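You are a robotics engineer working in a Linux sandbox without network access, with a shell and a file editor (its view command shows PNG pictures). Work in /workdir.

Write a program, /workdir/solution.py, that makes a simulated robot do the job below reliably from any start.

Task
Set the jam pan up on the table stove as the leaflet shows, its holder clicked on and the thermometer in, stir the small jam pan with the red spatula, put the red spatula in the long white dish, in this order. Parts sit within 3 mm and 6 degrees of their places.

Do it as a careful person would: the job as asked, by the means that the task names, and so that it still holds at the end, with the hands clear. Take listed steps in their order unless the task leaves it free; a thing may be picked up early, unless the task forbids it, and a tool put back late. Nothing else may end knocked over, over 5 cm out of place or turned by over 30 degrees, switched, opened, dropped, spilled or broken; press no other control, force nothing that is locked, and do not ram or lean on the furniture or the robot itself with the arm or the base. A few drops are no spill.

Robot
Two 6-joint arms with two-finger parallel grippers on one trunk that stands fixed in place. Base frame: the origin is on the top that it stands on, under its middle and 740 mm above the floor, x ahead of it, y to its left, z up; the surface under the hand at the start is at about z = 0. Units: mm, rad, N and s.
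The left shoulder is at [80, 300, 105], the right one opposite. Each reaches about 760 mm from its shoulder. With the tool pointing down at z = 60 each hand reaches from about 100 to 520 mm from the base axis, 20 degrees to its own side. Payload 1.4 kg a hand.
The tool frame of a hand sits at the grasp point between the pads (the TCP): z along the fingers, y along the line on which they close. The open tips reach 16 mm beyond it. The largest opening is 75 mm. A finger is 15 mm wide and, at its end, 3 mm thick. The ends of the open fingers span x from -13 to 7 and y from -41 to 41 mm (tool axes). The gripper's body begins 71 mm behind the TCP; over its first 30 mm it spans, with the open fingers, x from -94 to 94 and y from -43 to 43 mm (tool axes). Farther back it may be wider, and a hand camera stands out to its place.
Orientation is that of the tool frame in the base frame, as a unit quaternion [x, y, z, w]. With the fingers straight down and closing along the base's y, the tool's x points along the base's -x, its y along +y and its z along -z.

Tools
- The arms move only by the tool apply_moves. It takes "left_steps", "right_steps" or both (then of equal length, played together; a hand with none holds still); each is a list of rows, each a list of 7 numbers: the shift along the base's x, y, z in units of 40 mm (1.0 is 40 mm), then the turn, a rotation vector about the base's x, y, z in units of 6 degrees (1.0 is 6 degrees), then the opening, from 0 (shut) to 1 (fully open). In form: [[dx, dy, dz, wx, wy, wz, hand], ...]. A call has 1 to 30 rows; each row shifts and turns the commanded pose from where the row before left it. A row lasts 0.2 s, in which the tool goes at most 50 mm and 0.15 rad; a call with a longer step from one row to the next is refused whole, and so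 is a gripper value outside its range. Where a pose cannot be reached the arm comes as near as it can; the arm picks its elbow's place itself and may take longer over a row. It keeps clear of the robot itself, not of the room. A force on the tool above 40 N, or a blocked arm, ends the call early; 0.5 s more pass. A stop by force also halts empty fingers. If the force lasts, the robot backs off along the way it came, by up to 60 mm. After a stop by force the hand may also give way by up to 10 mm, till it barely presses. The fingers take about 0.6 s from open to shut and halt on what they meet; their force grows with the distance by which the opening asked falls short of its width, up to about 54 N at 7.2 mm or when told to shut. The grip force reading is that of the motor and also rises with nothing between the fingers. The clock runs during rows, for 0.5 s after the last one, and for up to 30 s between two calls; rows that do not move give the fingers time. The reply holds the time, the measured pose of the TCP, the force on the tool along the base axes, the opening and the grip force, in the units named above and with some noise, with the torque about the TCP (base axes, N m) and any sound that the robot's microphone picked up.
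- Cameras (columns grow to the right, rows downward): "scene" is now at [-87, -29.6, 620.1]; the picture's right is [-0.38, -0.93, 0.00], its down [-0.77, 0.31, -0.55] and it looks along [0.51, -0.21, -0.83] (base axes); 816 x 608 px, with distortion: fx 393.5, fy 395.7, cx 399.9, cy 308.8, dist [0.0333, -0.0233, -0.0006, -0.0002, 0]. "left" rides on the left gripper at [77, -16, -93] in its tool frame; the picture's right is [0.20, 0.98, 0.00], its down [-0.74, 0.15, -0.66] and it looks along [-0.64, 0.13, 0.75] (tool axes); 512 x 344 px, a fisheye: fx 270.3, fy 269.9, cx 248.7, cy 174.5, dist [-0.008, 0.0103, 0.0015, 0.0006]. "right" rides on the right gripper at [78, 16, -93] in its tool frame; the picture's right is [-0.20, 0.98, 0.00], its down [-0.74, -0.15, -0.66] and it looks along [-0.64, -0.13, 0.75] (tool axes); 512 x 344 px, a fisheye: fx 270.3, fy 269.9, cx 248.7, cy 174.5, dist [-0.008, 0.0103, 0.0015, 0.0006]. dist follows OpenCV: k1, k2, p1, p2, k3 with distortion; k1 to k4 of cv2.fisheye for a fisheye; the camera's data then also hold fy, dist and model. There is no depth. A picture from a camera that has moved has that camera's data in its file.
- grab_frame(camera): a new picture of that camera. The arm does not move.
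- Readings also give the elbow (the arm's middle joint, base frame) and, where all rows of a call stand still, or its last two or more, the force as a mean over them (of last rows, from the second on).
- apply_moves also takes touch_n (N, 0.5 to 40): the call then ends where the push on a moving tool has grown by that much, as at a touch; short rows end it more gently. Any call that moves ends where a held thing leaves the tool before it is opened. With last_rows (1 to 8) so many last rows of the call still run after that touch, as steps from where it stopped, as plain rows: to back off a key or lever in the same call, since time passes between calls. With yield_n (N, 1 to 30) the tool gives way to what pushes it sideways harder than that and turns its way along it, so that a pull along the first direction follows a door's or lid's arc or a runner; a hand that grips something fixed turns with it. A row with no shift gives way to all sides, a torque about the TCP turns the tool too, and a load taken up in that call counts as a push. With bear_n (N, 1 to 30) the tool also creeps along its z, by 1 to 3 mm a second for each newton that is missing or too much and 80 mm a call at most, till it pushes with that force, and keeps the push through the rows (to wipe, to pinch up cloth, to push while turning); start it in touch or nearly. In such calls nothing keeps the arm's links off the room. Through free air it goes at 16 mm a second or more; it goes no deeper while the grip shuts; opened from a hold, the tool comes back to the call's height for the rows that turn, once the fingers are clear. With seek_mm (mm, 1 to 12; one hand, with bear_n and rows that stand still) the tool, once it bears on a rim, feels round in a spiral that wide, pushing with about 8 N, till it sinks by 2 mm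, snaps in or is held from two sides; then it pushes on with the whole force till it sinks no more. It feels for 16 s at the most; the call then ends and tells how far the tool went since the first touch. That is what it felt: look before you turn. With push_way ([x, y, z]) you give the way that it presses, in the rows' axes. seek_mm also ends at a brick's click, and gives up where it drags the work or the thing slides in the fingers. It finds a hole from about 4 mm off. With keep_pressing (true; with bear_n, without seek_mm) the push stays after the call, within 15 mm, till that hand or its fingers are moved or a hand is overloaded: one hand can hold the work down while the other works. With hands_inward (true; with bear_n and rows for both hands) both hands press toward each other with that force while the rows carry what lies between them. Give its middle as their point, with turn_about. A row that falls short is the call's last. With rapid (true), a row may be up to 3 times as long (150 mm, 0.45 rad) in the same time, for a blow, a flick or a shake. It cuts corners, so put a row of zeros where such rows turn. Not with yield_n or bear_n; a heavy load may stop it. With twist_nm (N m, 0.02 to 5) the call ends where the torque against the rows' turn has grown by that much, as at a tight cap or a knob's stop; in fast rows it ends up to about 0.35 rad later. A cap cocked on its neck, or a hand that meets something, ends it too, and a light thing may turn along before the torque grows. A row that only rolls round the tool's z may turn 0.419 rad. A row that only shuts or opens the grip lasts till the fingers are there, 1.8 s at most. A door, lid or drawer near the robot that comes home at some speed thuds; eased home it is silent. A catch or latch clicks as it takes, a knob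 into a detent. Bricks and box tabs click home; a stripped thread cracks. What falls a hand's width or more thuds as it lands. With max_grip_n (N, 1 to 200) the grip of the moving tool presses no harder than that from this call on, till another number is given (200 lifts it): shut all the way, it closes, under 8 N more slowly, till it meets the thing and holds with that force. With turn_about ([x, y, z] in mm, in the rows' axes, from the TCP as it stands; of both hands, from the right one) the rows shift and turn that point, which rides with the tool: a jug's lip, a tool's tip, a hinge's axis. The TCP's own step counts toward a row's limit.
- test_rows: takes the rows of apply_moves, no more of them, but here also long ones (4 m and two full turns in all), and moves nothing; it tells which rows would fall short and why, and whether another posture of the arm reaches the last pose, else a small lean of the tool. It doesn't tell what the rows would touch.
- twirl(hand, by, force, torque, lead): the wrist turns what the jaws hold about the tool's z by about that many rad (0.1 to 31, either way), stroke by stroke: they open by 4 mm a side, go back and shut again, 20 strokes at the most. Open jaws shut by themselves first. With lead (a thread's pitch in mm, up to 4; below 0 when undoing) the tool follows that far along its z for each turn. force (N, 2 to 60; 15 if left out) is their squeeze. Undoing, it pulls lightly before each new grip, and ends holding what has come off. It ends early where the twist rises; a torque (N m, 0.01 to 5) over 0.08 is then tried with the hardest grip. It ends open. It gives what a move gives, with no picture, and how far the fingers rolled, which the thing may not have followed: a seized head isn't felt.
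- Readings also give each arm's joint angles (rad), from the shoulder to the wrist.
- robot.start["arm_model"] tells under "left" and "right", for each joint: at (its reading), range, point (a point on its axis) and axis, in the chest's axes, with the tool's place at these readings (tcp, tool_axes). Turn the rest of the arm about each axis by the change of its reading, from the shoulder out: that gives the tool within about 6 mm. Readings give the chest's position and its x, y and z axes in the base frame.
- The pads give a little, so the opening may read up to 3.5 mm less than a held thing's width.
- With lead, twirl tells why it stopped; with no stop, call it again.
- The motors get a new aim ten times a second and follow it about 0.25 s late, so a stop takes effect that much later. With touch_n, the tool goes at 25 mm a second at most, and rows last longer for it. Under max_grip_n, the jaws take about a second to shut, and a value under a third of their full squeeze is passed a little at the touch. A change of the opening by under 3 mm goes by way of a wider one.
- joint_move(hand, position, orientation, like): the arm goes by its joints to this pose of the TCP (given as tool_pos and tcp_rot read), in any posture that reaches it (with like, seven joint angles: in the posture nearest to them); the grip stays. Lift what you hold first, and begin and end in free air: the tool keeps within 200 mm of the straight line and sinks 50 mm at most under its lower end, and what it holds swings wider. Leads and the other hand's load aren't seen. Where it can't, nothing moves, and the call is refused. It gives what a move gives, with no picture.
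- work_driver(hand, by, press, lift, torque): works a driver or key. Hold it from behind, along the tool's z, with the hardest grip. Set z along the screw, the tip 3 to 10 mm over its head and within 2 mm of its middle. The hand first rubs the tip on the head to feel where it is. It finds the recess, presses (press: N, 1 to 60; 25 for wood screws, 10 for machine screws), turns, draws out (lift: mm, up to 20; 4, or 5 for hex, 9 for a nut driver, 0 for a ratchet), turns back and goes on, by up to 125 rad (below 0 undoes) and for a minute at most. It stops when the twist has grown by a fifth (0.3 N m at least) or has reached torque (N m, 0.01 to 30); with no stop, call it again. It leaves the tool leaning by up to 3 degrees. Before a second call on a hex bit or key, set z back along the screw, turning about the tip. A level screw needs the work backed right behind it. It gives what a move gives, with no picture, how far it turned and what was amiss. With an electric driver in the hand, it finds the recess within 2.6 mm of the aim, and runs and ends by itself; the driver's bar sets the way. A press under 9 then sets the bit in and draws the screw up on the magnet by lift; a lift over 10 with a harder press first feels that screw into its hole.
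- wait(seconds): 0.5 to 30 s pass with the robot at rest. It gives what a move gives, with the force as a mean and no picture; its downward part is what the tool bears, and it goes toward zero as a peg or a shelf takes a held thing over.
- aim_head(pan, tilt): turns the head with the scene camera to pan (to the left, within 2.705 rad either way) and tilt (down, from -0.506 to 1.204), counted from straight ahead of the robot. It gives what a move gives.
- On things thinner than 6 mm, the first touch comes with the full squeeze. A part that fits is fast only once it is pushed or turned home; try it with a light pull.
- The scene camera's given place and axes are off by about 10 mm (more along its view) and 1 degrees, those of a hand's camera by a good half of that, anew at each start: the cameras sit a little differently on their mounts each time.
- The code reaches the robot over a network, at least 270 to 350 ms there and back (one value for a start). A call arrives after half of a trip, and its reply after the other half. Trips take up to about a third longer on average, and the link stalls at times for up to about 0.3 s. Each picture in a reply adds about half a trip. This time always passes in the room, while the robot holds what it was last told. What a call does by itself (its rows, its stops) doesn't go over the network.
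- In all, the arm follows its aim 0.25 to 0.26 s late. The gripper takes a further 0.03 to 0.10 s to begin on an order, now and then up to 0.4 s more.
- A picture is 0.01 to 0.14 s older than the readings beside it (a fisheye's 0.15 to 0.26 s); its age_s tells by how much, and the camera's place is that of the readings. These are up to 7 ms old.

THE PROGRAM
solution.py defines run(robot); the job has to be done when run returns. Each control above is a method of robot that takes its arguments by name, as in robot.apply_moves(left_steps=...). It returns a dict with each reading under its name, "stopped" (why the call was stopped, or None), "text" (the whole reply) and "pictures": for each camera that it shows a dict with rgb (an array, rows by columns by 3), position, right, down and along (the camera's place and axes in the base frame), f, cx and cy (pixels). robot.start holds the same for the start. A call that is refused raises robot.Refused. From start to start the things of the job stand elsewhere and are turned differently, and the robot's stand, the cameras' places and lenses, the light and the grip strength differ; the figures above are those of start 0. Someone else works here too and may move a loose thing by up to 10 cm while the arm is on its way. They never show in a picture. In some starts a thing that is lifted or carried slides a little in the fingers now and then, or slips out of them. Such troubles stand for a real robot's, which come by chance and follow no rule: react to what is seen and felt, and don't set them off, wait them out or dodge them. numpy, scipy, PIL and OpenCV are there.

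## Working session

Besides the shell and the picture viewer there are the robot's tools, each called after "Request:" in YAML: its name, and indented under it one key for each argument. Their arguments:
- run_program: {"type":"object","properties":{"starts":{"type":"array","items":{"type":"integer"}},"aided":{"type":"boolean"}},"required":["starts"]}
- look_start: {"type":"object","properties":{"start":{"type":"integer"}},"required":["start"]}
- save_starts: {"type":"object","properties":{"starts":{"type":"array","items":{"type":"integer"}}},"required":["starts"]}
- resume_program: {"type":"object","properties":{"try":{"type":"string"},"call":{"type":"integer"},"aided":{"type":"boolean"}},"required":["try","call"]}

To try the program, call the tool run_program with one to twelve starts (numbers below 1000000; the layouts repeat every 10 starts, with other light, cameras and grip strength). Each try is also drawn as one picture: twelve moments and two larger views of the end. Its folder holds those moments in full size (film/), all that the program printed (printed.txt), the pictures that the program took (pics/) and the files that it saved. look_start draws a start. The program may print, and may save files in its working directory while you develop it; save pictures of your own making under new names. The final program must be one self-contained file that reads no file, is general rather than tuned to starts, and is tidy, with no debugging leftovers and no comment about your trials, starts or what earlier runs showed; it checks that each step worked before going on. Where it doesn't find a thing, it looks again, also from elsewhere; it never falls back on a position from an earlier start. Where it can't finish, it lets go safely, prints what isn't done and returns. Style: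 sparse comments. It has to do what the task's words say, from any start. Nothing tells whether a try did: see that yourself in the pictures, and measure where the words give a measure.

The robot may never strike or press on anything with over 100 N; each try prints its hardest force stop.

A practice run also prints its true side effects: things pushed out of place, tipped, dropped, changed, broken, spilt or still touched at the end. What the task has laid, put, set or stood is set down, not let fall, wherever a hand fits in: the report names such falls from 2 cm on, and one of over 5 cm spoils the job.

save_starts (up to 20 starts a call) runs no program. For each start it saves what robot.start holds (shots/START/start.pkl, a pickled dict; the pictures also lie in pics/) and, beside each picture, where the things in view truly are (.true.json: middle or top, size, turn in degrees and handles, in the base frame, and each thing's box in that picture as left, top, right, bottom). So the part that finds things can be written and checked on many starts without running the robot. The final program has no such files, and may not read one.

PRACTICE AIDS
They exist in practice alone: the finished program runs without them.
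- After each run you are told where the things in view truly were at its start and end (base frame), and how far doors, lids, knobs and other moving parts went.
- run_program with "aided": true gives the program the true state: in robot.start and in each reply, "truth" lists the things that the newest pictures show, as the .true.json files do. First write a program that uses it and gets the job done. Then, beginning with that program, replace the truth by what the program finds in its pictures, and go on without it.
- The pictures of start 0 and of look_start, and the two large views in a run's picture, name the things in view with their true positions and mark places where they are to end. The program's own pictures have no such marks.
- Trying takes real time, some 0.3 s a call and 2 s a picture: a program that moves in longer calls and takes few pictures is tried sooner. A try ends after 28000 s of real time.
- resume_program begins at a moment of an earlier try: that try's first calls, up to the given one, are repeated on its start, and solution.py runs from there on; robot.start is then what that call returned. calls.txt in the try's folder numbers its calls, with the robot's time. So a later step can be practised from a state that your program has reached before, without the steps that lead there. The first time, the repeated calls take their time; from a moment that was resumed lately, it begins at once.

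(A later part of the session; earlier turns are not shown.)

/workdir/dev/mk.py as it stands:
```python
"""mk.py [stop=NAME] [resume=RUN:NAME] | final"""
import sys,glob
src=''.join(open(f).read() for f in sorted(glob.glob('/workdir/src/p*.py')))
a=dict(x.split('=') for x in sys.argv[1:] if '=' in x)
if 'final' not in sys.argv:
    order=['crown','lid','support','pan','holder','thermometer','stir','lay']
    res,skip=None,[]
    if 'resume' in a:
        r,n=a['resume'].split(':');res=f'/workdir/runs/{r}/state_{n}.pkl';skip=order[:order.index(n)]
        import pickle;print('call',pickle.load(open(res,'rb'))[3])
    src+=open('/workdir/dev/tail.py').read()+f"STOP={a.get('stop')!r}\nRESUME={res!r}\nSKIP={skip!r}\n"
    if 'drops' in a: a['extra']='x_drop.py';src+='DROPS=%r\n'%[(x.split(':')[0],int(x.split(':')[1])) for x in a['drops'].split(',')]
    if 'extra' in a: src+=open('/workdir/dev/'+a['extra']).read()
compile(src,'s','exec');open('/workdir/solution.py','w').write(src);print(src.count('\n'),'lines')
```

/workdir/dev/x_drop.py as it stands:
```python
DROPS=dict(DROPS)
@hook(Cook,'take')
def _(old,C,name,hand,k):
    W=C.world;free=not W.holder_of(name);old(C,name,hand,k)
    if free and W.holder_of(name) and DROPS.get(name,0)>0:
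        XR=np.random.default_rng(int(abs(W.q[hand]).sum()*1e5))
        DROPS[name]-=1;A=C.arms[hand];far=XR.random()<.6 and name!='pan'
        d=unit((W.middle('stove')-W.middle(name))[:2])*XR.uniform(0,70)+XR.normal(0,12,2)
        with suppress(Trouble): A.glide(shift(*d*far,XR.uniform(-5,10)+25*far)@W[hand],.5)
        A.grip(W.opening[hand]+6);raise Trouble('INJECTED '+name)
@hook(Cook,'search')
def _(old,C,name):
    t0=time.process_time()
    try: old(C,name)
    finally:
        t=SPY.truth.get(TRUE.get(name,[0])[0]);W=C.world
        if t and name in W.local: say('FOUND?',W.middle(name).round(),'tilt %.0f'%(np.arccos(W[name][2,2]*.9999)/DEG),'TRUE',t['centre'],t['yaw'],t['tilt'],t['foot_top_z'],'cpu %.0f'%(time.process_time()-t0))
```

```bash
cd /workdir; cat src/p7_job.py
```

```text
# The job

CAMERAS = ("scene", *SIDE)
LANDMARKS = ("stove", "support", "pan")
SURVEY = np.radians([(-20, -18, 98, 80, 95, 20), (5, -10, 90, 80, 90, 0), (30, -18, 98, 80, 85, -20)])
# base: what a place is on; heights: the stages in which a thing goes down into it, below 0 till it is down;
# aim: how near it has to be before that; play: how far aside and how much higher it may come to rest;
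# stride: how far aside it is aimed anew where it doesn't go in; weights: what each axis counts in aiming.
Seat = namedtuple("Seat", "base poses heights aim play stride weights", defaults=[1.2, (1, 1, 0.4)])
GROPING = np.array([(0, 0), (1, 0), (-1, 0), (0, 0.7), (0, -0.7), (2, 0), (-2, 0)])
SEATS = {
    "crown": Seat("stove", lifted(PLATE), (21, -2), 0.9, (3, 4)),
    "lid": Seat("crown", shift(z=10.2) @ turn(UP, circle(24)), (11, -1.5), 0.9, (2.6, 4.5)),
    "support": Seat("stove", shift(z=PLATE) @ turn(UP, circle(4) + PI / 4), (8, -2), 0.9, (1.5, 3.5)),
    "pan": Seat("stove", lifted(PLATE + 36.1), (10, -3), 0.9, (1.2, 3.5)),
    "holder": Seat("pan", shift(0, 67.8) @ lifted(59), (20, 7, -2), 0.8, (4, 7), 1.7),
    "thermometer": Seat("holder", shift(0, -6.35, -54.7) @ turn(UP, circle(2)), (90, 66, -1, -7, -13), 1.1, (5, 4),
                        weights=(0.6, 1.7, 0.4))}
UPRIGHT = shift(0, -2, 10) @ turn(UP, np.radians([*range(-30, 31, 10), *range(150, 211, 10)]))
ROUND = shift(31 * np.cos(circle(24)), 31 * np.sin(circle(24)))
LAID = np.array([turn(UP, way) @ turn(X_AXIS, (pitch - 90) * DEG) @ turn(UP, face + roll * DEG) @ shift(z=-125)
                 for way, pitch, face, roll in product((PI / 2, -PI / 2), (2, 4), (0, PI), range(-30, 31, 10))])
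LAID_HEIGHTS = DISH_FLOOR + 1.5 - xf(LAID, MESH["spatula"].corners)[..., 2].min(1)
LAID = shift(z=LAID_HEIGHTS) @ LAID


class Cook:
    def __init__(self, robot):
        self.robot, self.world = robot, World(robot.start)
        self.planner, self.lost, self.reversal_votes = Planner(self.world), set(), -np.inf
        self.arms = {}
        for hand in SIDE:
            self.arms[hand] = Arm(robot, self.world, hand, self.arms)

    def picture(self, camera):
        return self.robot.grab_frame(camera=camera)["pictures"][camera]

    def snap(self, camera):
        return self.world.shot(camera, self.picture(camera))

    def look(self, cameras, names):
        """Measures things in new pictures; gives those that were seen."""
        world, seen = self.world, set()
        for shot in map(self.snap, cameras):
            fits = world.observe(shot, names)
            if "holder" in fits and self.reversal_votes > -2:
                self.reversal_votes += reversal_vote(world, shot)
            if "crown" in fits and norm(fits["crown"].T[:3, 3]) < 260:
                world.attach("crown", world.parent["crown"], 0, 0, turn(UP, crown_twist(world, shot)))
            seen.update(fits)
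        return seen

    def travel(self, hand, q):
        self.arms[hand].follow(self.planner.route(hand, q), 0.45 if "pan" in self.world.riders(hand) else 1)

    def approach(self, hand, T):
        """Brings a hand to a pose; the other one makes room."""
        world, planner, other = self.world, self.planner, OTHER[hand]
        q = planner.within_limits(hand, world.reach(hand, T)[0])
        way = np.linspace(world.posture(hand), q, 7)[1:]
        if not world.riders(other) and planner.freedom(other, way)(world.posture(other)[None])[0] < 25:
            self.travel(other, planner.refuge(other, way))
        self.travel(hand, q)

    def watch(self, hand, point, distance, across, other_postures=()):
        """Turns an empty hand's camera on a point, if there is a way to do so."""
        if not self.world.riders(hand):
            self.arms[hand].jaws = 75
            for room in (24, 35, 50):
                try:
                    posture = self.planner.lookout(hand, point, across, distance, room, other_postures)
                    route = self.planner.route(hand, posture)
                except Trouble:
                    continue
                return self.arms[hand].follow(route)

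    def sides(self, hand, point, distance, across=np.zeros(3), count=2, other_postures=()):
        """Shows a point to a hand's camera from one side after another."""
        for _ in range(count):
            self.watch(hand, point, distance, across, other_postures)
            yield hand
            across = self.view_line(hand, point)

    def view_line(self, hand, point):
        return unit((point - self.world[hand + " camera"][:3, 3]) * [1, 1, 0])

    def survey(self):
        world, views = self.world, []
        for hand, arm in self.arms.items():
            arm.glide(shift(z=25) @ world[hand], free=False)
        for posture in SURVEY:
            for hand in SIDE:
                self.travel(hand, posture)
            views += [(camera, self.picture(camera), dict(world.q)) for camera in CAMERAS]
        for camera in CAMERAS:
            pictures = [picture for source, picture, _ in views if source == camera]
            world.gains[camera] = white_balance(pictures)
            if camera in SIDE:
                world.find_mount(camera, pictures)
        shots = [world.shot(*view) for view in views]
        for name in list(MESH)[:5]:
            locate(world, shots[::3], name)
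        for shot in shots:
            world.observe(world.recall(shot))
        for name in MESH:
            if name not in world.local:
                locate(world, shots, name)
        review(world, shots, MESH)
        self.planner.map_room()
        for name in MESH:
            if name not in world.local:
                self.search(name)

    def search(self, name):
        """Looks for a thing near where it was last and at first, then from other places and everywhere."""
        world, shots, former, spots, hunches = self.world, [], {}, [], []
        if name in self.planner.first:
            former[name] = world[name]
            spots = [xf(T, MESH[name].middle)[0] * [1, 1, 0] for T in (world[name], self.planner.first[name])]
            if name in SEATS and apart(world[name], self.place(name), MESH[name].skin) < 150:
                hunches.append(self.place(name))
            if name in GRIPS:
                world.drop(name)

        def examine(point, distance, near, *hunch):
            for hand in SIDE:
                spot = point if near else point * [1, SIDE[hand], 1]
                self.watch(hand, spot, distance, self.view_line(hand, spot) * bool(shots))
            shots[:] = shots[-3:] + [self.snap(camera) for camera in CAMERAS]
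            return locate(world, shots, name, point if near else None, [*hunches, *hunch])

        sweep = [(380, aside, 0) for aside in (550, 300, 50, 450, 650, 150)]
        for i, point in enumerate(2 * spots + sweep):
            score = examine(point + RANDOM.normal([0, 0, 50], 20), 220, i < 2 * len(spots))
            for _ in range(2):
                if 0 < score < 0.95:
                    score = examine(world.middle(name), 120 + MESH[name].radius, True, world[name])
            if score:
                break
        else:
            raise Trouble(f"the {name} is nowhere to be seen")
        if name == "holder" and former:
            self.reversal_votes = -0.5 * abs(world[name][2, 2])
        review(world, shots, [name], former)
        self.planner.map_room()

    def recover(self, trouble):
        """Gets the hands free after a mishap, and finds what has gone astray."""
        world, lost = self.world, self.lost
        if isinstance(trouble, Lost):
            lost.add(trouble.name)
        self.planner.meetings.clear()
        self.planner.variety += 0.5
        for hand, arm in self.arms.items():
            for name in world.riders(hand)[:1]:
                with suppress(Trouble):
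                    arm.grip(0, GRIPS[name].force)
                if world.opening[hand] < EMPTY:
                    world.drop(name)
                    lost.add(name)
                    self.release(hand, GRIPS[name].opening)
                elif name in lost:
                    world.loosen(name, 6, 12)
                    self.look([hand, "scene", OTHER[hand]], [name])
                    lost.remove(name)
        for name in [name for name in MESH if name in lost]:
            if world.parent[name]:
                self.search("stove")
            if not world.parent[name] or name not in self.inspect(name):
                self.search(name)
            lost.remove(name)

    def persist(self, step):
        self.planner.variety = 0.0
        for attempt in range(8):
            try:
                if attempt:
                    self.recover(last)
                return step()
            except Exception as trouble:
                last = trouble
        raise last

    def steer(self, hand, target, look, points, tolerance, metric=np.eye(3)):
        """Moves and looks by turns till points on the tool are where a target pose has them."""
        arm, start, lead = self.arms[hand], self.world[hand], self.arms[hand].lead.copy()

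        def error():
            return apart(self.world[hand], target(), points, metric)

        for attempt, trial in product(range(5), range(4)):
            if error() > 4:
                arm.glide(target())
                if arm.held_back(target()):
                    break
            elif error() > tolerance * (0.85 + 0.15 * (attempt + trial)):
                arm.nudge(target())
            if trial == 3:
                look()
                if error() < tolerance * (1.25 + 0.2 * attempt):
                    return
        arm.lead = lead
        arm.glide(start)
        raise Trouble(f"the {hand} hand does not get to its aim")

    def sight(self, names, cameras, helpers=()):
        """Looks with some cameras, and with the others too till all named things have been seen."""
        missing = set(names) - self.look(cameras, [*names, *helpers])
        for camera in CAMERAS:
            if missing and camera not in cameras:
                missing -= self.look([camera], [*names, *helpers])
        if missing:
            raise Lost(min(missing, key=names.index))

    def take(self, name, hand, k):
        world, arm, grip = self.world, self.arms[hand], GRIPS[name]
        giver, tips = world.holder_of(name), np.array([(0, -20, 12), (0, 20, 12)])

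        def look(close=False):
            before = target(0)()
            if close:
                self.look([hand], [name])
            else:
                self.sight([name], [hand])
            if apart(before, target(0)(), tips) > 12:
                arm.glide(world[hand] @ BACK_OFF)
                raise Trouble(f"the {name} has moved between the fingers")

        def target(back):
            return lambda: world[name] @ grip.grasps[k] @ shift(z=-back)

        arm.jaws = min(grip.widths[k] + 22, 75)
        self.approach(hand, target(55)())
        self.sight([name], [hand])
        if apart(world[hand], target(55)(), tips) > 30:
            return
        self.planner.failures[name][k] += 1
        self.steer(hand, target(25), look, tips, 2.5)
        lead = arm.lead.copy()
        self.steer(hand, target(0), partial(look, True), tips, 1.2)
        arm.lead = lead
        arm.grip(0, grip.force)
        if abs(world.opening[hand] + 0.5 - grip.widths[k]) > 4.5 or world.opening[hand] < EMPTY:
            self.release(hand, grip.opening)
            raise Lost(name)
        self.planner.failures[name][k] -= 1
        world.attach(name, hand, 1.5, 2)
        world.fallen.discard(name)
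        if giver:
            self.release(giver)
        else:
            lifts = lifted(*range(30, 130, 10))
            room = self.planner.clearance(xf_balls(lifts @ world[name], dots(MESH[name].skin)), world.riders(hand))
            arm.bearing = grip.weight
            arm.glide(lifts[np.argmax(room > 8)] @ world[hand], 0.3)
        world.loosen(name, 1, 2)
        self.sight([name], [hand])

    def release(self, hand, opening=None):
        arm = self.arms[hand]
        arm.bearing = 0
        arm.grip(opening or min(self.world.opening[hand] + 20, 75))
        ways = lifted(0, 0, 30, 45, 0, 0) @ self.world[hand] @ lifted(-45, -32, -20, 0, -18, -5)
        arm.glide(ways[self.world.reach(hand, ways)[1].clip(None, -0.03).argmax()])

    def put(self, name, hand, seat, k):
        """Sets a held thing down at a place on a base; where it doesn't go in, lifts it and aims anew."""
        world, arm, other, base, place = self.world, self.arms[hand], OTHER[hand], seat.base, seat.poses[k]
        heights = xf(place, MESH[name].skin)[:, 2]
        foot = MESH[name].skin[heights < heights.min() + 12]
        watched = base and name in ("pan", "holder", "thermometer")

        def look(wanted=()):
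            if base == "dish":
                self.sight([base], [hand])
            elif not base:
                self.look([hand], [name])
            else:
                world.loosen(name, 0.2, 0.2)
                self.sight([*wanted, base], SIDE if watched else [hand], [name, *LANDMARKS])

        def size_up(degrees):
            world.loosen(name, 1, degrees)
            if not watched:
                return look([name])
            self.look(["scene"], [name, base, *LANDMARKS])
            spot, descent = world.middle(base) + 25 * UP, world.reach(hand, lifted(0, rise / 2) @ target(0))[0]
            for _ in self.sides(other, spot, 150 + 0.8 * MESH[base].radius, world[base][:3, 0], other_postures=descent):
                look([name])

        def target(height):
            return shift(*drift + offset, height) @ world[base] @ place @ inv(world.local[name])

        drift, offset, rise, lowest, misses = np.zeros(2), np.zeros(2), seat.heights[0], -np.inf, 0
        self.approach(hand, target(rise + 15))
        world.clicked &= name != "holder"
        size_up(1)
        axes, eye = world[base][:3, :3], other if watched else hand
        doubtful = axes[:, 1] if name == "thermometer" else self.view_line(eye, world.middle(name))
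        for attempt in range(len(GROPING)):
            offset = seat.stride * (GROPING[misses] @ [doubtful, np.cross(UP, doubtful)])[:2]
            self.steer(hand, partial(target, rise), look, xf(world.local[name], foot), seat.aim, axes * seat.weights)
            for height in seat.heights[1:]:
                arm.glide(target(max(height, lowest)), 0.25, False)
                world.loosen(name, 0.5, 0.5)
                look()
                error = self.misfit(name, world[base] @ place)
                blocked = error[2] > (0.62 * height + 0.38 * rise if height > 0 else seat.play[1])
                if blocked == (height > 0):
                    break
            centred = norm(error[:2] - offset) < seat.play[0] * (1 + 0.2 * attempt)
            if centred and not blocked or name == "holder" and world.clicked:
                break
            if blocked:
                misses += 1
            elif name == "pan" and norm(error[:2]) > 2.5 and lowest < error[2] - 2.5:
                lowest = error[2] - 1.5
            else:
                drift -= 0.4 * error[:2].clip(-2.5, 2.5)
            arm.glide(shift(z=rise - error[2]) @ world[hand], 0.3, False)
            if blocked:
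                size_up(3)
        else:
            raise Trouble(f"the {name} does not go down into its place")
        if base == "pan":
            self.click(arm, target(seat.heights[-1]))
        world.attach(name, base, 0.7, 1)
        self.release(hand)
        look([name])

    def click(self, arm, T):
        """Presses harder and harder till the holder snaps on, and a little inward, so that the pan doesn't tip."""
        world, start = self.world, self.world[arm.hand]
        inward, lean = -world["pan"][:2, 1], np.zeros(2)
        for newtons in (5, 8, 10, 12, 14, 16, 18, 21, 24):
            if not world.clicked:
                arm.bearing = -newtons
                arm.glide(shift(*lean + 0.12 * newtons * inward) @ T, free=False)
                lean += 0.7 * (start - world[arm.hand])[:2, 3]
        arm.bearing = -2
        arm.glide(shift(z=-2) @ start, free=False)
        if not world.clicked:
            arm.bearing = 0
            arm.glide(shift(z=20) @ start, free=False)
            raise Trouble("the holder does not click on")

    def place(self, name):
        """The nearest of the poses in which a part sits right."""
        world, seat = self.world, SEATS[name]
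        return min(world[seat.base] @ seat.poses, key=lambda T: norm(T - world[name]))

    def misfit(self, name, place):
        """How far a thing's middle is from that of its place, and how it is turned against it, in the base's axes."""
        return np.r_[self.world.middle(name) - xf(place, MESH[name].middle)[0], six(self.world[name] @ inv(place))[3:]]

    def seated(self, name, leeway=0.0):
        """Whether a part is in its place; one that lies flat there is known to have the place's height."""
        world, seat = self.world, SEATS[name]
        if world.parent[name] != seat.base or name == "holder" and not world.clicked:
            return False
        error = self.misfit(name, self.place(name))
        if seat.base in ("pan", "holder"):
            return norm(error[:3]) < (6.5 if name == "thermometer" else 4.5) + leeway and norm(error[3:]) < 6 * DEG
        if abs(error[2]) > 3.5 or norm(error[3:5]) * MESH[name].radius > 3:
            return False
        world.correct(seat.base, name, inv(world[seat.base]) @ self.place(name), np.diag([0, 0, 5, 1e5, 1e5, 0]))
        error = self.misfit(name, self.place(name))
        below = ("stove", "support") if name == "pan" else [seat.base]
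        aside = max(norm((world[name] - world[other])[:2, 3]) for other in below)
        return aside < (2.1 if name == "pan" else 2.5) + leeway and (name == "lid" or abs(error[5]) < 4 * DEG)

    def inspect(self, name):
        """Measures a seated part from several sides; gives the things that were seen."""
        world, seen = self.world, set()
        spot, distance = world.middle(name) + 15 * UP, 130 + 1.3 * MESH[name].radius
        hands = sorted((hand for hand in SIDE if not world.riders(hand)), key=lambda hand: -SIDE[hand] * spot[1])
        names = [name, SEATS[name].base, *LANDMARKS, *world.riders(name)]
        world.loosen(name, 2 if name == "pan" else 1, 1)
        for hand, count in zip(hands, (2, 1)):
            seen |= self.look(self.sides(hand, spot, distance, count=count), names)
        return seen | self.look(["scene"], names)

    def bring(self, name, goal, afterwards=None):
        """Takes a thing and changes grasps till a goal is in reach; gives the hand and the goal's index."""
        for _ in range(12):
            if name == "holder" and self.reversal_votes > 0:
                self.world.attach(name, self.world.parent[name], 1, 2, REVERSAL)
                self.reversal_votes *= -1
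            kind, hand, k, place = self.planner.plan(name, goal(), afterwards)
            if kind == "finish":
                return hand, k
            if kind == "take":
                self.take(name, hand, k)
            elif kind == "rest":
                self.put(name, hand, Seat(None, [place], (12, -3), 4, (10, 12)), 0)
            else:
                self.approach(hand, place @ inv(self.world.local[name]))
                self.take(name, OTHER[hand], k)
        raise Trouble(f"the {name} does not come into the right grasp")

    def fit(self, name):
        world, seat = self.world, SEATS[name]
        if name == "pan":
            seat = seat._replace(poses=shift(*world.local["support"][:2, 3] / 2) @ seat.poses)
        if not self.seated(name):
            sweep = lifted(0, seat.heights[0] + 10)
            hand, k = self.bring(name, lambda: Places(world[seat.base] @ seat.poses, 0, sweep))
            self.put(name, hand, seat, k)
        if not self.seated(name) and name not in self.inspect(name):
            raise Lost(name)
        if not self.seated(name):
            raise Trouble(f"the {name} does not sit right")

    def check_pan(self, leeway=0.0):
        self.inspect("pan")
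        if not self.seated("pan", leeway):
            self.fit("pan")
            self.inspect("pan")
            self.fit("pan")
        if not self.world.clicked:
            self.fit("holder")

    def in_dish(self):
        return Places(self.world["dish"] @ LAID, 0.15 * (LAID_HEIGHTS - 10), lifted(0, 30))

    def stir(self):
        world, skin = self.world, MESH["spatula"].skin
        costs, sweep = 6 * UPRIGHT[:, 0, 1] ** 2, np.r_[ROUND[::3], lifted(90)]
        hand, k = self.bring("spatula", lambda: Places(world["pan"] @ UPRIGHT, costs, sweep), self.in_dish())
        arm = self.arms[hand]

        def tool(offset):
            return world["pan"] @ offset @ UPRIGHT[k] @ inv(world.local["spatula"])

        def ring():
            return self.planner.within_limits(hand, world.reach(hand, tool(ROUND))[0])

        def look():
            self.sight(["spatula", "pan"], [OTHER[hand], "scene"], ["stove"])

        self.approach(hand, tool(shift(z=90)))
        world.loosen("spatula", 1, 1)
        spot, across = world.middle("pan") + 100 * UP, world["spatula"][:3, :2] @ [0.7, 0.7]
        for _ in self.sides(OTHER[hand], spot, 220, across, other_postures=ring()[::4]):
            look()
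        self.steer(hand, lambda: tool(shift(z=70)), look, xf(world.local["spatula"], skin[skin[:, 2] < 10]), 3)
        arm.glide(tool(shift()), free=False)
        arm.follow(np.tile(ring(), (8, 1)), 0.3, False)
        arm.glide(tool(shift()), free=False)
        arm.glide(tool(shift(z=90)))
        cameras = chain(["scene"], self.sides(OTHER[hand], world.middle("pan"), 220, count=3))
        if not any(jam_is_plain(world, self.snap(camera)) for camera in cameras):
            raise Trouble("the sugar is not stirred in")

    def lay(self):
        world = self.world
        if not self.lies_in_dish():
            hand, k = self.bring("spatula", self.in_dish)
            self.put("spatula", hand, Seat("dish", LAID, (18, 0), 3, (8, 10)), k)
        blade = xf(world["spatula"], 40 * UP)[0]
        hand = min(SIDE, key=lambda hand: norm(world[hand][:3, 3] - blade))
        if all(red_in_dish(world, self.snap(camera)) < 1700 for camera in self.sides(hand, blade, 200, count=4)):
            world.drop("spatula")
            raise Lost("spatula")

    def lies_in_dish(self):
        ends = xf(inv(self.world["dish"]) @ self.world["spatula"], MESH["spatula"].middle * [[0.1], [1.9]])
        return not self.world.holder_of("spatula") and (np.abs(ends) < [140, 40, 45]).all()

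    def withdraw(self):
        for hand in SIDE:
            self.travel(hand, self.planner.refuge(hand))

    def let_go(self, hand):
        """Sets down what a hand holds: at a free place or where it lay at first, else on what is under it."""
        world, planner = self.world, self.planner
        name = world.riders(hand)[0]
        places = Places(np.r_[[planner.first[name]], planner.table_stops(name).poses], 0, lifted(0, 30))
        costs = planner.grasp_costs(hand, name, places, inv(world.local[name])[None])
        if np.isfinite(costs.min()):
            with suppress(Trouble):
                self.put(name, hand, Seat(None, places.poses, (20, -2), 3, (20, 20)), costs.argmin())
        if world.riders(hand):
            steps = lifted(*range(0, -400, -4))
            room = planner.clearance(xf_balls(steps @ world[hand], planner.carried(hand)), world.riders(hand))
            self.arms[hand].glide(steps[np.argmax(room < 3)] @ world[hand], free=False)
            world.attach(name, None, 3, 3)
            self.release(hand)


def run(robot):
    cook = Cook(robot)
    steps = [("find the parts", cook.survey)]
    for name, seat in SEATS.items():
        steps.append((f"seat the {name}", partial(cook.fit, name)))
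        if seat.base in ("pan", "holder"):
            steps.append((f"check the pan under the {name}", cook.check_pan))
    steps += [("stir the jam", cook.stir), ("put the spatula in the dish", cook.lay),
              ("check the end state", partial(cook.check_pan, 0.5)), ("take the hands away", cook.withdraw)]
    for i, (_, step) in enumerate(steps):
        try:
            cook.persist(step)
        except Exception as trouble:
            for hand in SIDE:
                if cook.world.riders(hand):
                    with suppress(Trouble):
                        cook.let_go(hand)
            print(f"Stopped because {trouble}. Not done: {', '.join(words for words, _ in steps[i:])}.")
            return
    print("Done: the stove is set up, the jam is stirred and the spatula lies in the dish.")
```

```bash
cd /workdir; cat src/p6_move.py; cat dev/tail.py
```

```text
# Moving

FRICTION, FRICTION_PER_LOAD = np.radians([[0.48, 0.45, 0.52, 0.72, 0.82, 0.82], [0, 0.08, 0.08, 0.2, 0, 0]])
STIFFNESS = np.array([80, 75, 100, 9, 10, 10])
# This change of posture hardly moves the tool, so the least noise in the aim shows in it.
STRETCH = np.radians([0, 1, -2, 1, 0, 0])
EMPTY = 1.5
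LEAST_STEP = np.radians([0.03, 0.04, 0.04, 0.06, 0.08, 0.15])


class Arm:
    """One arm. Its joints are soft and sticky, so each is led by learnt shares of offset, friction and load."""

    def __init__(self, robot, world, hand, arms):
        self.robot, self.world, self.hand, self.arms = robot, world, hand, arms
        self.aim, self.jaws = fk(hand, world.q[hand]), 75.0
        self.lead = np.tile([0.0, 1, 1], (6, 1))
        self.doubt = np.diag(6 * [0.3 * DEG, 0.3, 0.3]) ** 2
        self.bearing = 0.0

    def play(self, aims, **options):
        """Sends a row of aims; tells whether the arm took them all."""
        rows = []
        for T in aims:
            step = np.r_[(T - self.aim)[:3, 3] / 40, six(T @ inv(self.aim))[3:] / (6 * DEG)]
            parts = int(max(norm(step[:3]) / 1.24, norm(step[3:]) / 1.42)) + 1
            rows += [(step / parts).tolist() + [float(self.jaws / 75)]] * parts
            self.aim = T
        for first in range(0, len(rows), 30):
            try:
                reply = self.robot.apply_moves(**{self.hand + "_steps": rows[first:first + 30]}, **options)
            except self.robot.Refused:
                self.reset_aim()
                return False
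            self.world.read(reply)
            if reply["stopped"]:
                for arm in self.arms.values():
                    arm.adopt_pose()
                raise Trouble(f"the {self.hand} arm {reply['stopped']}")
            if "out of reach" in reply["text"]:
                self.reset_aim()
                return False
            if "leant on" in reply["text"] and not options:
                self.reset_aim()
                raise Trouble(f"the {self.hand} arm touches something")
        return True

    def reset_aim(self):
        T = fk(self.hand, self.world.q[self.hand])
        with suppress(self.robot.Refused):
            self.world.read(self.robot.joint_move(hand=self.hand, position=T[:3, 3].tolist(),
                                                  orientation=Rotation.from_matrix(T[:3, :3]).as_quat().tolist()))
        self.adopt_pose()

    def adopt_pose(self):
        self.aim = fk(self.hand, self.world.q[self.hand])
        self.doubt += np.diag(6 * [DEG, 0, 0]) ** 2

    def resistance(self, q, way):
        """For each joint: a unit offset, and the angles lost to friction and to the force on the hand's load."""
        world, riders = self.world, self.world.riders(self.hand)
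        at = xf(world.local[riders[0]], MESH[riders[0]].middle)[0] if riders else np.zeros(3)
        load = torques(self.hand, q, [(6, self.bearing, at)])
        friction = FRICTION + FRICTION_PER_LOAD * np.abs(load + torques(self.hand, q, LINK_WEIGHTS))
        return np.c_[np.ones(6), friction * way, -load / STIFFNESS]

    def follow(self, path, pace=1.0, free=True):
        """Goes through postures and comes to rest on the last; free tells that nothing is touched."""
        world, hand = self.world, self.hand
        path = np.vstack([world.posture(hand), path])
        path = np.concatenate(np.linspace(path[:-1], path[1:], 5, axis=1))
        steps = np.diff(fk(hand, path), axis=0)
        effort = np.r_[0, np.max([norm(steps[:, :3, 3], axis=1) / 44, norm(steps[:, :3, :3], axis=(1, 2)) / 0.19,
                                  np.abs(np.diff(path, axis=0)).max(1) / 0.2], 0).cumsum()] / pace
        calls = int(effort[-1] / 22) + 1
        count = int(effort[-1] / calls + min(effort[-1], 2)) + 1
        speeds = np.minimum(np.arange(1, count + 1), np.arange(count, 0, -1)).clip(0, 3)
        for call in range(calls):
            at = (call + speeds.cumsum() / speeds.sum()) * effort[-1] / calls
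            self.drive(np.array([np.interp(at, effort, column) for column in path.T]).T, free)

    def drive(self, postures, free):
        world, hand = self.world, self.hand
        before, at, way, aims = world.q[hand], world.posture(hand), np.zeros(6), []
        for q in postures:
            going = np.abs(q - at) > LEAST_STEP
            way[going], at[going] = np.sign(q - at)[going], q[going]
            motors = at - world.bend(hand, at - world.bend(hand, at)) + BACKLASH * way
            motors = np.where(way == 0, before, motors)
            terms = self.resistance(q, way)
            aims.append(motors + np.sum(self.lead * terms, 1))
        aims = np.clip(aims + aims[-1:], Q_LOW + 0.005, Q_HIGH - 0.005)
        arrived = self.play(fk(hand, aims))
        if not arrived and np.abs(motors - world.q[hand]).max() > 0.15:
            raise Trouble(f"the {hand} arm falls short of its aim")
        if world.riders(hand) and world.opening[hand] < EMPTY:
            raise Trouble(f"the {hand} hand has lost its load")
        if free and arrived:
            self.learn(motors - world.q[hand], terms, np.abs(motors - before).max())

    def learn(self, shortfall, terms, distance):
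        self.doubt += np.diag(6 * [DEG, 1, 0.3]) ** 2 * (0.03 ** 2 + 0.12 ** 2 * min(distance / 0.4, 1))
        moved = terms[:, 1] != 0
        H = (np.eye(6)[:, :, None] * terms).reshape(6, 18)[moved]
        q = self.world.q[self.hand]
        waver = STRETCH[moved] * 0.4 / max(norm((fk(self.hand, q + STRETCH) - fk(self.hand, q))[:3, 3]), 1.5)
        noise = np.eye(len(H)) * (0.07 * DEG) ** 2 + np.outer(waver, waver)
        gain = self.doubt @ H.T @ np.linalg.inv(H @ self.doubt @ H.T + noise)
        self.lead += (gain @ shortfall[moved].clip(-2 * DEG, 2 * DEG)).reshape(6, 3)
        self.lead[:, 1:] = self.lead[:, 1:].clip(0.4, 2.5)
        self.doubt -= gain @ H @ self.doubt

    def held_back(self, T):
        """Whether something pushes the tool away from a pose."""
        offset = (self.world[self.hand] - T)[:3, 3]
        return norm(offset) > 4 and (self.world.force[self.hand] + self.bearing * UP) @ unit(offset) > 12

    def nudge(self, T):
        """Makes a small correction, with a run-up that sets the sticking joints sliding."""
        self.drive(self.world.reach(self.hand, T)[0] - np.outer([0.8, 0.8, 0.8, 0.4, 0], STRETCH), True)

    def glide(self, T, pace=0.4, free=True):
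        """Goes to a true tool pose in a straight line."""
        here = self.world[self.hand]
        path, margin = self.world.reach(self.hand, here @ twist(np.linspace(0, six(inv(here) @ T), 7)[1:]))
        if margin.min() < -0.2:
            raise Trouble(f"the {self.hand} arm does not reach")
        self.follow(path, pace, free)

    def grip(self, opening, force=200):
        self.jaws = opening
        self.play(4 * [self.aim], max_grip_n=force)




# ---- development harness ----
import pickle, copy, time, traceback, sys, os
np.set_printoptions(precision=1, suppress=True, linewidth=200)
TRUE={'stove':('table stove',[0,-6,35.5]),'crown':('brass burner crown',[0,0,8]),'lid':('small burner lid',[0,0,8]),'support':('pan support',[0,0,21.5]),
   'pan':('small jam pan',[0,3.2,37.5]),'holder':('thermometer holder',[0,0,16]),'thermometer':('sugar thermometer',[0,0,102.5]),'spatula':('red spatula',[0,0,125])}
def sixd(T): return six(T)*[1,1,1,1/DEG,1/DEG,1/DEG]
class Spy:
    def __init__(s, robot):
        s.r, s.start, s.Refused, s.n, s.t, s.truth = robot, robot.start, robot.Refused, 0, 0, {}
    def __getattr__(s, name):
        def call(**k):
            s.n += 1
            r = getattr(s.r, name)(**k)
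            s.t = r.get('time', s.t)
            if name == 'grab_frame':
                s.truth.update({t['name']: t for t in r.get('truth', [])})
            else:
                s.reply = r
                odd = [l for l in r['text'].split('\n') if l.split(':')[0] not in KNOWN and 'joints allow' not in l and 'mean force' not in l and 'so far' not in l]
                if odd or r['stopped']: say('  TEXT', r['stopped'], ' | '.join(odd)[:400])
            return r
        return call
KNOWN = set()
LOG = {'obs': [], 'drive': []}
def say(*a): print('%d %.0f' % (SPY.n, SPY.t), *a, flush=True)
def hook(cls, name):
    def deco(f):
        old = getattr(cls, name)
        setattr(cls, name, lambda self, *a, **k: f(old, self, *a, **k))
    return deco
@hook(World, 'shot')
def _(old, W, camera, picture, q=None):
    LOG['obs'].append(dict(n=SPY.n, cam=camera, world=copy.deepcopy(W), truth=list(SPY.truth.values()), q=q, pic=dict(picture, rgb=cv2.imencode('.png', picture['rgb'])[1])))
    return old(W, camera, picture, q)
@hook(World, 'observe')
def _(old, W, shot, names=None):
    before = {n: W.relative(shot.camera, n)[0] for n in W.things()}
    seen = old(W, shot, names)
    if names and len(names) < 9:
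        LOG['obs'][-1]['names'] = list(names)
        say('    see#%d' % (len(LOG['obs']) - 1), shot.camera[:-7], *['%s %.2f/%.2f d%.1f' % (n[:5], merit(n, seen[n]), seen[n].share, apart(before[n], W.relative(shot.camera, n)[0], MESH[n].skin)) if n in seen else n[:5] + ' --' for n in dict.fromkeys(names)])
    return seen
@hook(Arm, 'drive')
def _(old, A, postures, free):
    lead = A.lead.copy()
    old(A, postures, free)
    W, h = A.world, A.hand
    say('    go', h[0], len(postures), W[h][:3, 3].round(), 'off', (W[h] - W.tool(h, postures[-1]))[:3, 3], 'F', np.round(SPY.reply[h + '_force']), 'op', W.opening[h])
@hook(Arm, 'grip')
def _(old, A, *a):
    old(A, *a); say('   grip', A.hand, a, A.world.opening[A.hand], SPY.reply[A.hand + '_finger_force'])
@hook(Planner, 'plan')
def _(old, P, name, *a):
    r = old(P, name, *a); say('PLAN', name, r[:3]); return r
@hook(Cook, 'steer')
def _(old, C, hand, target, *a, **k):
    n = SPY.n
    try: return old(C, hand, target, *a, **k)
    finally: say('  steer', SPY.n - n, 'calls', sixd(inv(C.world[hand]) @ target()))
def save_state(C, tag):
    if os.path.exists('state_%s.pkl' % tag): return
    arms = {h: {k: v for k, v in vars(a).items() if k != 'robot'} for h, a in C.arms.items()}
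    pickle.dump((C.world.__dict__, {k: v for k, v in vars(C.planner).items() if k in ('first', 'unknown')}, {h: {k: v for k, v in a.items() if k != 'world'} for h, a in arms.items()}, SPY.n, SPY.first), open('state_%s.pkl' % tag, 'wb'))
    say('STATE', tag, 'cpu %.0f' % time.process_time())
@hook(Cook, 'fit')
def _(old, C, name):
    if name in SKIP: return
    save_state(C, name)
    if name == STOP: raise KeyboardInterrupt
    old(C, name)
for _n in ('stir', 'lay'):
    @hook(Cook, _n)
    def _(old, C, name=_n):
        if name in SKIP: return
        save_state(C, name)
        if name == STOP: raise KeyboardInterrupt
        old(C)
def true_seat(n):
    b = SEATS[n].base
    if TRUE[n][0] not in SPY.truth: return ''
    A, B = SPY.truth[TRUE[n][0]], SPY.truth[TRUE[b][0]]
    d = rot([0, 0, -B['yaw'] * DEG]) @ (np.array(A['centre']) - B['centre'])
    return 'TRUE %s yaw %.0f tilt %.0f' % (d[:2] + TRUE[b][1][:2] - TRUE[n][1][:2] - SEATS[n].poses[0][:2, 3], wrap((A['yaw'] - B['yaw']) * DEG) / DEG, A['tilt']) + ' z %s' % A['foot_top_z']
@hook(Cook, 'seated')
def _(old, C, n, *a):
    r = old(C, n, *a); W, s = C.world, SEATS[n]
    if W.parent[n] == s.base and LOG.get('last') != (n, SPY.n):
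        LOG['last'] = n, SPY.n
        e = min((C.misfit(n, p) for p in W[s.base] @ s.poses), key=lambda e: norm(e[3:])); R = W[s.base][:3, :3]
        say(' SEATED', n, r, e[:3] @ R, e[3:] @ R / DEG, true_seat(n))
    return r
@hook(Cook, 'check_pan')
def _(old, C, *a):
    if 'holder' not in SKIP or a: old(C, *a)
@hook(Cook, 'recover')
def _(old, C, trouble):
    say('TROUBLE', trouble)
    if not isinstance(trouble, Trouble): traceback.print_exception(trouble, file=sys.stdout)
    old(C, trouble)
@hook(Cook, 'search')
def _(old, C, name):
    old(C, name); say('FOUND', name, sixd(C.world[name]))
@hook(Cook, 'survey')
def _(old, C):
    if not RESUME: return old(C)
    w, p, arms, SPY.n, _ = STATE
    vars(C.world).update(w); vars(C.planner).update(p); C.planner.map_room()
    for h in SIDE: vars(C.arms[h]).update(arms[h])
real_run = run
def run(robot):
    global SPY, STATE
    SPY = Spy(robot)
    if RESUME:
        STATE = pickle.load(open(RESUME, 'rb')); SPY.start = STATE[-1]
    SPY.first = SPY.start
    KNOWN.update(SPY.start)
    try: real_run(SPY)
    except KeyboardInterrupt: pass
    except Exception: traceback.print_exc(file=sys.stdout)
    finally:
        for o in LOG['obs']: o['world'] = vars(o['world'])
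        pickle.dump(LOG, open('log.pkl', 'wb')); say('END cpu %.0f' % time.process_time()); print(' ' * 2500)
```

```bash
cd /workdir/dev; sed -i "s/if k != 'robot'}/if k not in ('robot', 'arms')}/" tail.py; python mk.py final; cp /workdir/solution.py /workdir/dev/final_a.py; sed -n 1,60p /workdir/solution.py
```

```text
2032 lines
"""Sets up the table stove with its jam pan, stirs the jam and lays the spatula in the dish.

Lengths are in mm and angles in rad; poses are 4 x 4 matrices in the base frame.
"""
import re
from collections import Counter, namedtuple
from contextlib import suppress
from copy import deepcopy
from functools import partial
from itertools import chain, product

import cv2
import numpy as np
from scipy.ndimage import gaussian_filter1d, maximum_filter1d
from scipy.sparse.csgraph import dijkstra
from scipy.spatial.transform import Rotation
from scipy.stats import gmean

PI = np.pi
DEG = PI / 180
X_AXIS, Y_AXIS, UP = np.eye(3)
RANDOM = np.random.default_rng(0)
norm = np.linalg.norm


# Geometry

def unit(v):
    v = np.asarray(v, float)
    return v / (norm(v, axis=-1, keepdims=True) + 1e-12)


def wrap(a):
    return (a + PI) % (2 * PI) - PI


def circle(n):
    return np.arange(n) * 2 * PI / n


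def rot(v):
    v = np.array(v, float)
    return Rotation.from_rotvec(v.reshape(-1, 3)).as_matrix().reshape(v.shape + (3,))


def pose(R=np.eye(3), p=(0, 0, 0)):
    T = np.zeros(np.broadcast_shapes(np.shape(R)[:-2], np.shape(p)[:-1]) + (4, 4))
    T[..., :3, :3], T[..., :3, 3], T[..., 3, 3] = R, p, 1
    return T


def shift(x=0.0, y=0.0, z=0.0):
    return pose(p=np.stack(np.broadcast_arrays(x, y, z), -1))


def turn(axis, angle):
    return pose(rot(np.multiply.outer(angle, axis)))


def inv(T):
```

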